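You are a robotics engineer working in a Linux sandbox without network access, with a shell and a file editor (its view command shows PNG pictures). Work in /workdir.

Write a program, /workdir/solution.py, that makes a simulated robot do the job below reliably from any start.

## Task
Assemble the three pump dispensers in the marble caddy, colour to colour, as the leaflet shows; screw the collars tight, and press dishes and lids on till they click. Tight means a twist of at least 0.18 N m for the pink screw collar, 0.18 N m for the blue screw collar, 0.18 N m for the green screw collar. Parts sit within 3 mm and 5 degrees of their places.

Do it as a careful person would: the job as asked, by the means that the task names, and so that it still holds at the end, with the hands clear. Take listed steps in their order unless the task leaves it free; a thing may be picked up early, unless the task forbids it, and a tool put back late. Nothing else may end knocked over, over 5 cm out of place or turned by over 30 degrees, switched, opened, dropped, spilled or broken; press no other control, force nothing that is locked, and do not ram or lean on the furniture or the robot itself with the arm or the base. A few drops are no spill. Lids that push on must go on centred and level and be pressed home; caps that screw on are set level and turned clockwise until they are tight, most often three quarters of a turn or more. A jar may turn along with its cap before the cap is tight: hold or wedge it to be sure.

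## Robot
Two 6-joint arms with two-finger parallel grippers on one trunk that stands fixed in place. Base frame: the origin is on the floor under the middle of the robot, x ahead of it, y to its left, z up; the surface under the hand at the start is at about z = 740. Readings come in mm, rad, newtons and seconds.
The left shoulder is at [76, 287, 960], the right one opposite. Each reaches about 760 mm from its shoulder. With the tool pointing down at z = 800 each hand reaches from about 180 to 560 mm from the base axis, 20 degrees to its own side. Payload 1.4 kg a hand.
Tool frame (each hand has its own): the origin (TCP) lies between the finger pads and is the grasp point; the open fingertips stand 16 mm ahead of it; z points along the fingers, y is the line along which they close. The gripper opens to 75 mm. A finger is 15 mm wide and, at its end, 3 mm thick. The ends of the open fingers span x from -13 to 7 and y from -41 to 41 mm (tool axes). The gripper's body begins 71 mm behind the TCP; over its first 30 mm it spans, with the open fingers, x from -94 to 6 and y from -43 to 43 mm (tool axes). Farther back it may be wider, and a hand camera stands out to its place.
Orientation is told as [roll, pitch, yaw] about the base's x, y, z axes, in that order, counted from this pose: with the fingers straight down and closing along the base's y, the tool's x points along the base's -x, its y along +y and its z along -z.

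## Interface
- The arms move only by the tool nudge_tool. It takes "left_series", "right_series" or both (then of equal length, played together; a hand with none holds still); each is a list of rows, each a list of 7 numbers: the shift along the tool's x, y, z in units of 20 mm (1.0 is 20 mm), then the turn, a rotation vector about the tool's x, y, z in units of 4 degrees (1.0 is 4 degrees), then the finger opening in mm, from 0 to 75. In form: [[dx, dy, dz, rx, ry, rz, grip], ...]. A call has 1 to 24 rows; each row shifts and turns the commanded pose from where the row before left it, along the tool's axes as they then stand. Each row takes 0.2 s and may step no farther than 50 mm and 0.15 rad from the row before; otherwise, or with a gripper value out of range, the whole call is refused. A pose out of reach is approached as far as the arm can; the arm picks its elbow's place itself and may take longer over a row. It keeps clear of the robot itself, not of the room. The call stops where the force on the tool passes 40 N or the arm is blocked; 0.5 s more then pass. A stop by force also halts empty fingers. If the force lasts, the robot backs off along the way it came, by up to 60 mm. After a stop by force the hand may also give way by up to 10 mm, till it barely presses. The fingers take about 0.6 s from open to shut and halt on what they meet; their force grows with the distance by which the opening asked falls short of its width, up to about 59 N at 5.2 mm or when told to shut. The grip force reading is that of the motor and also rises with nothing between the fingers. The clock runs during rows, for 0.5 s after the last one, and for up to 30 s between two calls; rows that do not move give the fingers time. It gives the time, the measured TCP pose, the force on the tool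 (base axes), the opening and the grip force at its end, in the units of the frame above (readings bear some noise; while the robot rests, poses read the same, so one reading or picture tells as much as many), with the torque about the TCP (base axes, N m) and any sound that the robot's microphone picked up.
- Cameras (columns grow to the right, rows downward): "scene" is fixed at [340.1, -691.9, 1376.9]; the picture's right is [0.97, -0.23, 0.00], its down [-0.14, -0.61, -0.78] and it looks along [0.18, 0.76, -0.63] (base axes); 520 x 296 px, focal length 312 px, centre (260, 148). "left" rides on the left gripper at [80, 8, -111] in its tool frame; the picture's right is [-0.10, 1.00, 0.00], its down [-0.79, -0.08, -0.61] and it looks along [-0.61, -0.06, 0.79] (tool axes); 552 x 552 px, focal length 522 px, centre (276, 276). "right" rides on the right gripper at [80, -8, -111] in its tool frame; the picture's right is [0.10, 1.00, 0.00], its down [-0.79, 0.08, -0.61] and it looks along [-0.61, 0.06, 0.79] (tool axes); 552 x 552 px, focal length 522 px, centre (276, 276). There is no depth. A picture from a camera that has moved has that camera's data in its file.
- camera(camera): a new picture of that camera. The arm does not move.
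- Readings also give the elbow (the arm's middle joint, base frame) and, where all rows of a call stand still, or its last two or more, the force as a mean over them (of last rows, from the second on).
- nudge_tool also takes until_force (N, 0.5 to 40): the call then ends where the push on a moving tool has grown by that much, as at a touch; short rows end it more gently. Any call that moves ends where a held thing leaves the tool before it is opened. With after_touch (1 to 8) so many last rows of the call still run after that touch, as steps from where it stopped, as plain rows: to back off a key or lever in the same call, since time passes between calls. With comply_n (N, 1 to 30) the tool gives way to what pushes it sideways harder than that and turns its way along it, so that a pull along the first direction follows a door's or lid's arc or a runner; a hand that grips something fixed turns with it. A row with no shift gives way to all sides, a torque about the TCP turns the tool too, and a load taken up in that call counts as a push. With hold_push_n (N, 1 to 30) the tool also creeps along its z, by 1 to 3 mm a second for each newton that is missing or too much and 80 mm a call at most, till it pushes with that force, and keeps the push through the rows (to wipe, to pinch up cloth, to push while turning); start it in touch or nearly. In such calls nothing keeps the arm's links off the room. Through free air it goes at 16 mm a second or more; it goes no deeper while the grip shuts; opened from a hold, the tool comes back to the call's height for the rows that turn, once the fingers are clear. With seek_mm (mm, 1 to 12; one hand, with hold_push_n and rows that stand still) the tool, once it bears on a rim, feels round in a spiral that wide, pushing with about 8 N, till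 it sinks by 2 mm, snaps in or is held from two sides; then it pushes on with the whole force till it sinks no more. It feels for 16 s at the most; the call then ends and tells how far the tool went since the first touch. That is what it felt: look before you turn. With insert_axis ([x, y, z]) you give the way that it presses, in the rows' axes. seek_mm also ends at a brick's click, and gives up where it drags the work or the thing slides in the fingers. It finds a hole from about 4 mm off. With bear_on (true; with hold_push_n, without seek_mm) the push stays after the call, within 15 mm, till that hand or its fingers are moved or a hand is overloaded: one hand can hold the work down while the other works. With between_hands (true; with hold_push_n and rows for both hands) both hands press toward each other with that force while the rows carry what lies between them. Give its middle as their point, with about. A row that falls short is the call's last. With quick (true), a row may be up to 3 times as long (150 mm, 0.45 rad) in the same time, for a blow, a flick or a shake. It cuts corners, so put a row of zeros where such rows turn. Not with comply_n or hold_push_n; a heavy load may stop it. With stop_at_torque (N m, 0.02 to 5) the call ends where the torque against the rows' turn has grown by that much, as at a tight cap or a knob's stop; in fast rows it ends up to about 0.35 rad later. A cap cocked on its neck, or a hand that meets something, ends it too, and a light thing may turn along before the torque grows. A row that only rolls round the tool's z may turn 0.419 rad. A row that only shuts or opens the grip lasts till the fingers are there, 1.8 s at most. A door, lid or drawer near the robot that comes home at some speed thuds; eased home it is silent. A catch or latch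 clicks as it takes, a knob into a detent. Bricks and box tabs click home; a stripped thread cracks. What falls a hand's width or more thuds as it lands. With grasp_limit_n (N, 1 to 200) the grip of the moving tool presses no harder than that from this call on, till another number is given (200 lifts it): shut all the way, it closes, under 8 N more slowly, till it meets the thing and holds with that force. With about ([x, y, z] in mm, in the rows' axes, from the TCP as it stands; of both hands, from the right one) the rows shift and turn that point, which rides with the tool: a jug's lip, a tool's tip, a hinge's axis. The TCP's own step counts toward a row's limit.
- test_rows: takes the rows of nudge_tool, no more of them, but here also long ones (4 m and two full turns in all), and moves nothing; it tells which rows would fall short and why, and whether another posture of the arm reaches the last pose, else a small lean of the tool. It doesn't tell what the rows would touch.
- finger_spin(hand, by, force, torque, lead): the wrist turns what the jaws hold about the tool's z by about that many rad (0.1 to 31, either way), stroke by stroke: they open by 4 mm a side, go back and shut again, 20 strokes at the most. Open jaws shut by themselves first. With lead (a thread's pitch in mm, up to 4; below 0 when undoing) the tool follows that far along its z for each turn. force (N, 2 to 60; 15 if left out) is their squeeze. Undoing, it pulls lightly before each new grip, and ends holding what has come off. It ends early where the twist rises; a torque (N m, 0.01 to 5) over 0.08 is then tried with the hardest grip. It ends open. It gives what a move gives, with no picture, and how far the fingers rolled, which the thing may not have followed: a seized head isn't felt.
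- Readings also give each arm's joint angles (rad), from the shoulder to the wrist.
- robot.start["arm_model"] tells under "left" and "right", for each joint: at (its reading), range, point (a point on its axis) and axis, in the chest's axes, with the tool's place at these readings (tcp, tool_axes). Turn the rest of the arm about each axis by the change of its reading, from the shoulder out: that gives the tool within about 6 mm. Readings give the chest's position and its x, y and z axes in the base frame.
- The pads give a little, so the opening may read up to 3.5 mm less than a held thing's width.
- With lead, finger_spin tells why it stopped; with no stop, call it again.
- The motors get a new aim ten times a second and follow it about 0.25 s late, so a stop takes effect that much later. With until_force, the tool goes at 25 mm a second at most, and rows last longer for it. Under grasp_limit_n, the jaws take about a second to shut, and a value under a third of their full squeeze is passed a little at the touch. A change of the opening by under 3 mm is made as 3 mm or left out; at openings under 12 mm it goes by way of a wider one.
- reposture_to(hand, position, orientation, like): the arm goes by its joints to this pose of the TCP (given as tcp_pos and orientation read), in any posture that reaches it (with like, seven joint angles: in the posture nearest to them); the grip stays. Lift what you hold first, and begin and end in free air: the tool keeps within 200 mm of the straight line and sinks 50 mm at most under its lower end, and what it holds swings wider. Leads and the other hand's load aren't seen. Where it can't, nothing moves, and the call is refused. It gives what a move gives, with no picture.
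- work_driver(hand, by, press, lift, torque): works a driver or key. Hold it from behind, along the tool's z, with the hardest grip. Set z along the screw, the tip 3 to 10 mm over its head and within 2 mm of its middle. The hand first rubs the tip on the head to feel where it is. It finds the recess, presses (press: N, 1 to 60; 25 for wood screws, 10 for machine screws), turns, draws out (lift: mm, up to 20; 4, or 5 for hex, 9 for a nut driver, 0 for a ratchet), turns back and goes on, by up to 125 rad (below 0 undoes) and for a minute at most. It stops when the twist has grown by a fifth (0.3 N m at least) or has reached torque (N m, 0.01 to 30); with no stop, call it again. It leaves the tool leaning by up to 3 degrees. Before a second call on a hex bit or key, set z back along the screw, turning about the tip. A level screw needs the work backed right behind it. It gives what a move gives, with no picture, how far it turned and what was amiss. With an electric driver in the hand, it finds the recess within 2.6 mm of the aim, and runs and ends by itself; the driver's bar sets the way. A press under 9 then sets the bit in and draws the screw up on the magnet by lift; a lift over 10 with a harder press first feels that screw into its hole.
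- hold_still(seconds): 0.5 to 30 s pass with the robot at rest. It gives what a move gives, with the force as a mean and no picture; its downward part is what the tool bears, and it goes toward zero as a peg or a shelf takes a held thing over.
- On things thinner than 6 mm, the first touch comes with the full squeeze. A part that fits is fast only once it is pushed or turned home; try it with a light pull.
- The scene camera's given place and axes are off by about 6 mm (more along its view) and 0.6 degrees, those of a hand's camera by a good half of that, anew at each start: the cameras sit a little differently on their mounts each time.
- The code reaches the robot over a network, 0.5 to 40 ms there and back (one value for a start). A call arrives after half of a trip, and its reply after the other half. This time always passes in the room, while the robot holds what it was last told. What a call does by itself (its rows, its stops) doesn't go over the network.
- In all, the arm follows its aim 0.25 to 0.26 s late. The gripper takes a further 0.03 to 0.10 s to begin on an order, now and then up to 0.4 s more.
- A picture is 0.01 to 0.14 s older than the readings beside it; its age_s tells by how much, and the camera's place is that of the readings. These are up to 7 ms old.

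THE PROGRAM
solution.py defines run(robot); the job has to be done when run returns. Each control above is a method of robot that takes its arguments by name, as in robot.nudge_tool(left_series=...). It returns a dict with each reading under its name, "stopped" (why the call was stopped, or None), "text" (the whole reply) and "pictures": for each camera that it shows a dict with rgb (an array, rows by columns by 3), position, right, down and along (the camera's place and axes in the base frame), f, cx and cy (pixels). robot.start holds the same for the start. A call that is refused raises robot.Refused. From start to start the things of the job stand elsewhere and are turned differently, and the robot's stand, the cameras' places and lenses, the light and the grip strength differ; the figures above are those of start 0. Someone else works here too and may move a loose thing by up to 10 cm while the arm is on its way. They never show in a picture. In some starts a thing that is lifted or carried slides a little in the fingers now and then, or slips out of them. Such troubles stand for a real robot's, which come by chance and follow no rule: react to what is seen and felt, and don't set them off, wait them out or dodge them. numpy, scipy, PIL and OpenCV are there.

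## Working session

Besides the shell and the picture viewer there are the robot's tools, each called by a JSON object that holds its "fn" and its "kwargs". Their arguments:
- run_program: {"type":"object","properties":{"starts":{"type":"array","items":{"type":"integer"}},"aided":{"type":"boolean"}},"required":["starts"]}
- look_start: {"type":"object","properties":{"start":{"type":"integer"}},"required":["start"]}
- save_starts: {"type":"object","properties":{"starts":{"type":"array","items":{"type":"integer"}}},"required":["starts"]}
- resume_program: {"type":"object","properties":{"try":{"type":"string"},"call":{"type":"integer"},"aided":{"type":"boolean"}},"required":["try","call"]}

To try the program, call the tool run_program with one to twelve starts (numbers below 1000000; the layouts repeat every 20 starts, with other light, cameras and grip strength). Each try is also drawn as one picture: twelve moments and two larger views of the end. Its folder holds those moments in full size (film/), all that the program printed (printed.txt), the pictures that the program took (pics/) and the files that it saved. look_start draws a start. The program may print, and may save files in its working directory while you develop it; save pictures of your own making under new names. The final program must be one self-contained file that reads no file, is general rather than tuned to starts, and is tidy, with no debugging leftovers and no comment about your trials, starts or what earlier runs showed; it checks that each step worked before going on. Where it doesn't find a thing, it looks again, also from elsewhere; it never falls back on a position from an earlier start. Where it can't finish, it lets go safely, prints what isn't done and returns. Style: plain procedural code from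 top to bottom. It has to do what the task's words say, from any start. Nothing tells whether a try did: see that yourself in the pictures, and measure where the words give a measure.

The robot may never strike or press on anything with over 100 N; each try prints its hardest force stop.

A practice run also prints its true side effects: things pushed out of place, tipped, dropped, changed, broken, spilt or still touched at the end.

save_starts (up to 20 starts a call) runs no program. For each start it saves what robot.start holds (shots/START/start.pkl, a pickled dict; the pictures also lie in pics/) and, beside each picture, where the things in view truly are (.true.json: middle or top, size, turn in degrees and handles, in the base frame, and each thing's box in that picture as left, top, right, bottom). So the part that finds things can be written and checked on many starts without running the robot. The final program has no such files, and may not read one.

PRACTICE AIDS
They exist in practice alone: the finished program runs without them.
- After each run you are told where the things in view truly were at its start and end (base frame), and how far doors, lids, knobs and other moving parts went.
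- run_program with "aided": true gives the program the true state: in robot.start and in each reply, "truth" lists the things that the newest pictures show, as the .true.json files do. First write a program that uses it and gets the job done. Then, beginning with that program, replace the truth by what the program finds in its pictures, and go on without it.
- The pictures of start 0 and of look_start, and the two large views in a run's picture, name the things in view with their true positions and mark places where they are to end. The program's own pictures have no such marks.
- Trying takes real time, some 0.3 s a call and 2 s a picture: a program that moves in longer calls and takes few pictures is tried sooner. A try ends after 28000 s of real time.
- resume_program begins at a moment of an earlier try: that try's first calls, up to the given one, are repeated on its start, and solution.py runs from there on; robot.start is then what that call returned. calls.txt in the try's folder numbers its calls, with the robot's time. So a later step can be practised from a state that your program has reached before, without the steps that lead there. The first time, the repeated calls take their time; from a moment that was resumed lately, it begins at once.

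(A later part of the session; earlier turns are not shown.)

View /tmp/a.png

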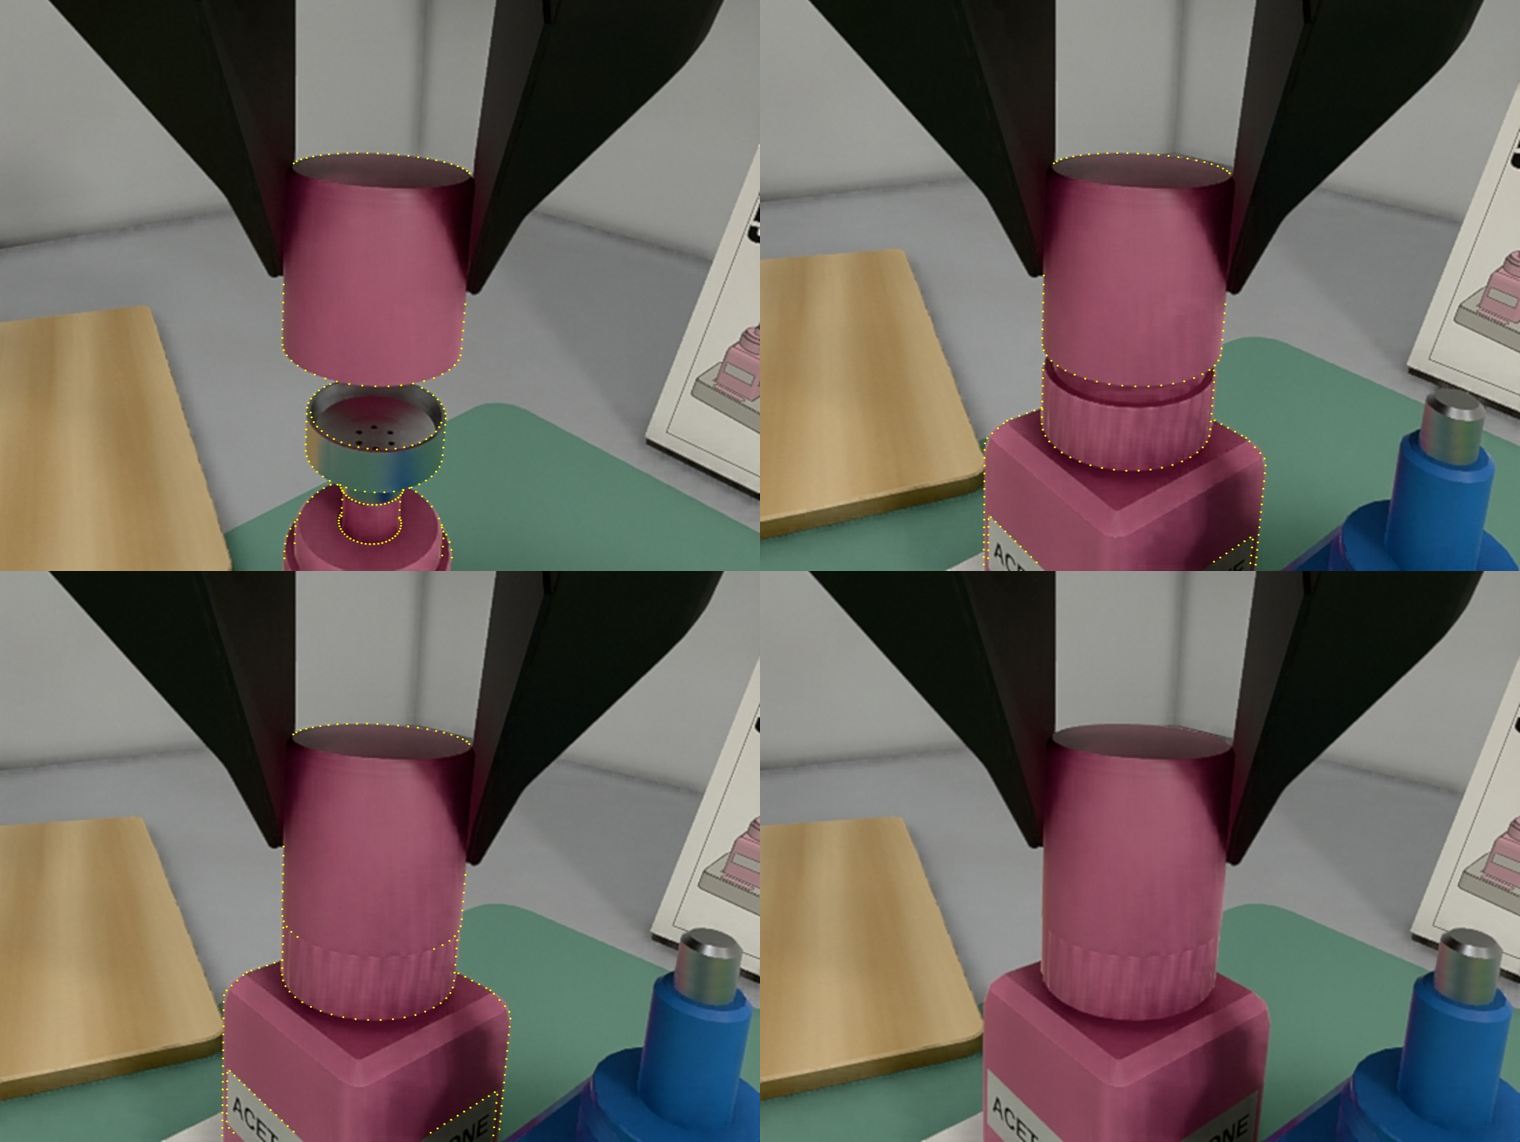

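```bash
cd /workdir && ./py - <<'E'
import pickle,numpy as np
for run,k in (('016','lid'),('015','dish')):
  L=pickle.load(open(f'runs/{run}_start0/log.pkl','rb'))
  for n,kw,r in L:
    if n=='camera':
        T=[t for t in r['truth'] if k in t['name'] and t['centre'][2]>800]
        if T: print(r['n'],[(t['centre'],t['tilt']) for t in T],[(t['centre'],t['tilt']) for t in r['truth'] if 'pink screw' in t['name']])
E
grep -A3 -E "#37[246]" runs/016_start0/printed.txt | cut -c1-150
```

```text
370 [([511.0, -325.0, 807.0], 1)] [([487.0, 108.0, 831.0], 0)]
372 [([451.0, 75.0, 901.0], 1)] [([487.0, 108.0, 831.0], 0)]
374 [([489.0, 111.0, 902.0], 2)] [([487.0, 108.0, 831.0], 0)]
376 [([485.0, 107.0, 864.0], 1)] [([486.0, 108.0, 831.0], 1)]
378 [([487.0, 107.0, 860.0], 1)] [([487.0, 108.0, 831.0], 1)]
380 [([487.0, 108.0, 855.0], 1)] [([487.0, 108.0, 830.0], 0)]
382 [([487.0, 108.0, 855.0], 1)] [([487.0, 108.0, 830.0], 0)]
384 [([487.0, 108.0, 854.0], 1)] [([487.0, 108.0, 830.0], 0)]
386 [([487.0, 109.0, 854.0], 0)] [([487.0, 108.0, 831.0], 0)]
388 [([483.0, 104.0, 855.0], 3)] [([484.0, 105.0, 832.0], 3)]
337 [([456.0, 71.0, 892.0], 1)] [([487.0, 108.0, 831.0], 0)]
339 [([488.0, 107.0, 890.0], 1)] [([487.0, 108.0, 831.0], 0)]
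341 [([487.0, 109.0, 865.0], 1)] [([487.0, 108.0, 831.0], 0)]
343 [([487.0, 107.0, 860.0], 1)] [([486.0, 108.0, 831.0], 0)]
345 [([487.0, 107.0, 860.0], 0)] [([487.0, 108.0, 831.0], 0)]
347 [([487.0, 107.0, 860.0], 1)] [([487.0, 108.0, 830.0], 0)]
349 [([487.0, 108.0, 859.0], 0)] [([487.0, 108.0, 830.0], 0)]
351 [([487.0, 108.0, 859.0], 0)] [([487.0, 108.0, 830.0], 0)]
353 [([488.0, 108.0, 859.0], 1)] [([488.0, 108.0, 831.0], 1)]
355 [([488.0, 108.0, 859.0], 1)] [([487.0, 108.0, 831.0], 1)]
 #372
    pink lid q 1.00 n 54 tint 1.00 [0.03 0.03 0.20 | 0.59 -0.64 -0.00] sd [0.32 0.38 0.16 | 0.52 0.47 0.06]
    pink bottle q 0.93 n 97 tint 1.00 [-0.60 1.31 0.35 | 0.11 -0.21 0.41] sd [0.43 0.44 0.35 | 0.33 0.31 0.63]
  OFF [-37.17 -34.10 46.83 | 1.08 0.02 -0.02] F [-0.4, -1.1, -0.5] T [-0.01, -0.04, 0.01] open 37.5 None []
 #374
    pink lid q 1.00 n 53 tint 1.00 [0.06 0.08 -0.04 | 0.12 -0.10 -0.00] sd [0.31 0.37 0.16 | 0.50 0.48 0.06]
    pink bottle q 0.89 n 107 tint 1.00 [-0.37 -0.60 0.20 | 0.79 -0.27 -0.01] sd [0.56 0.55 0.33 | 0.22 0.25 2.26]
  OFF [1.33 4.09 47.89 | -0.45 0.39 0.01] F [-1.1, -3.1, -1.3] T [0.02, -0.01, 0.01] open 37.5 None []
 #376
    pink lid q 0.91 n 51 tint 1.00 [-0.02 -0.04 0.01 | 0.03 -0.07 0.00] sd [0.35 0.44 0.19 | 0.56 0.53 0.06]
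    pink bottle q 0.90 n 91 tint 1.00 [1.32 -0.00 -0.45 | -0.60 -0.36 0.00] sd [0.31 0.35 0.23 | 0.27 0.24 0.47]
  OFF [-2.42 -1.64 11.45 | 0.31 0.51 -0.01] F [0.9, 0.2, -0.6] T [0.0, 0.02, -0.03] open 37.5 None []
```

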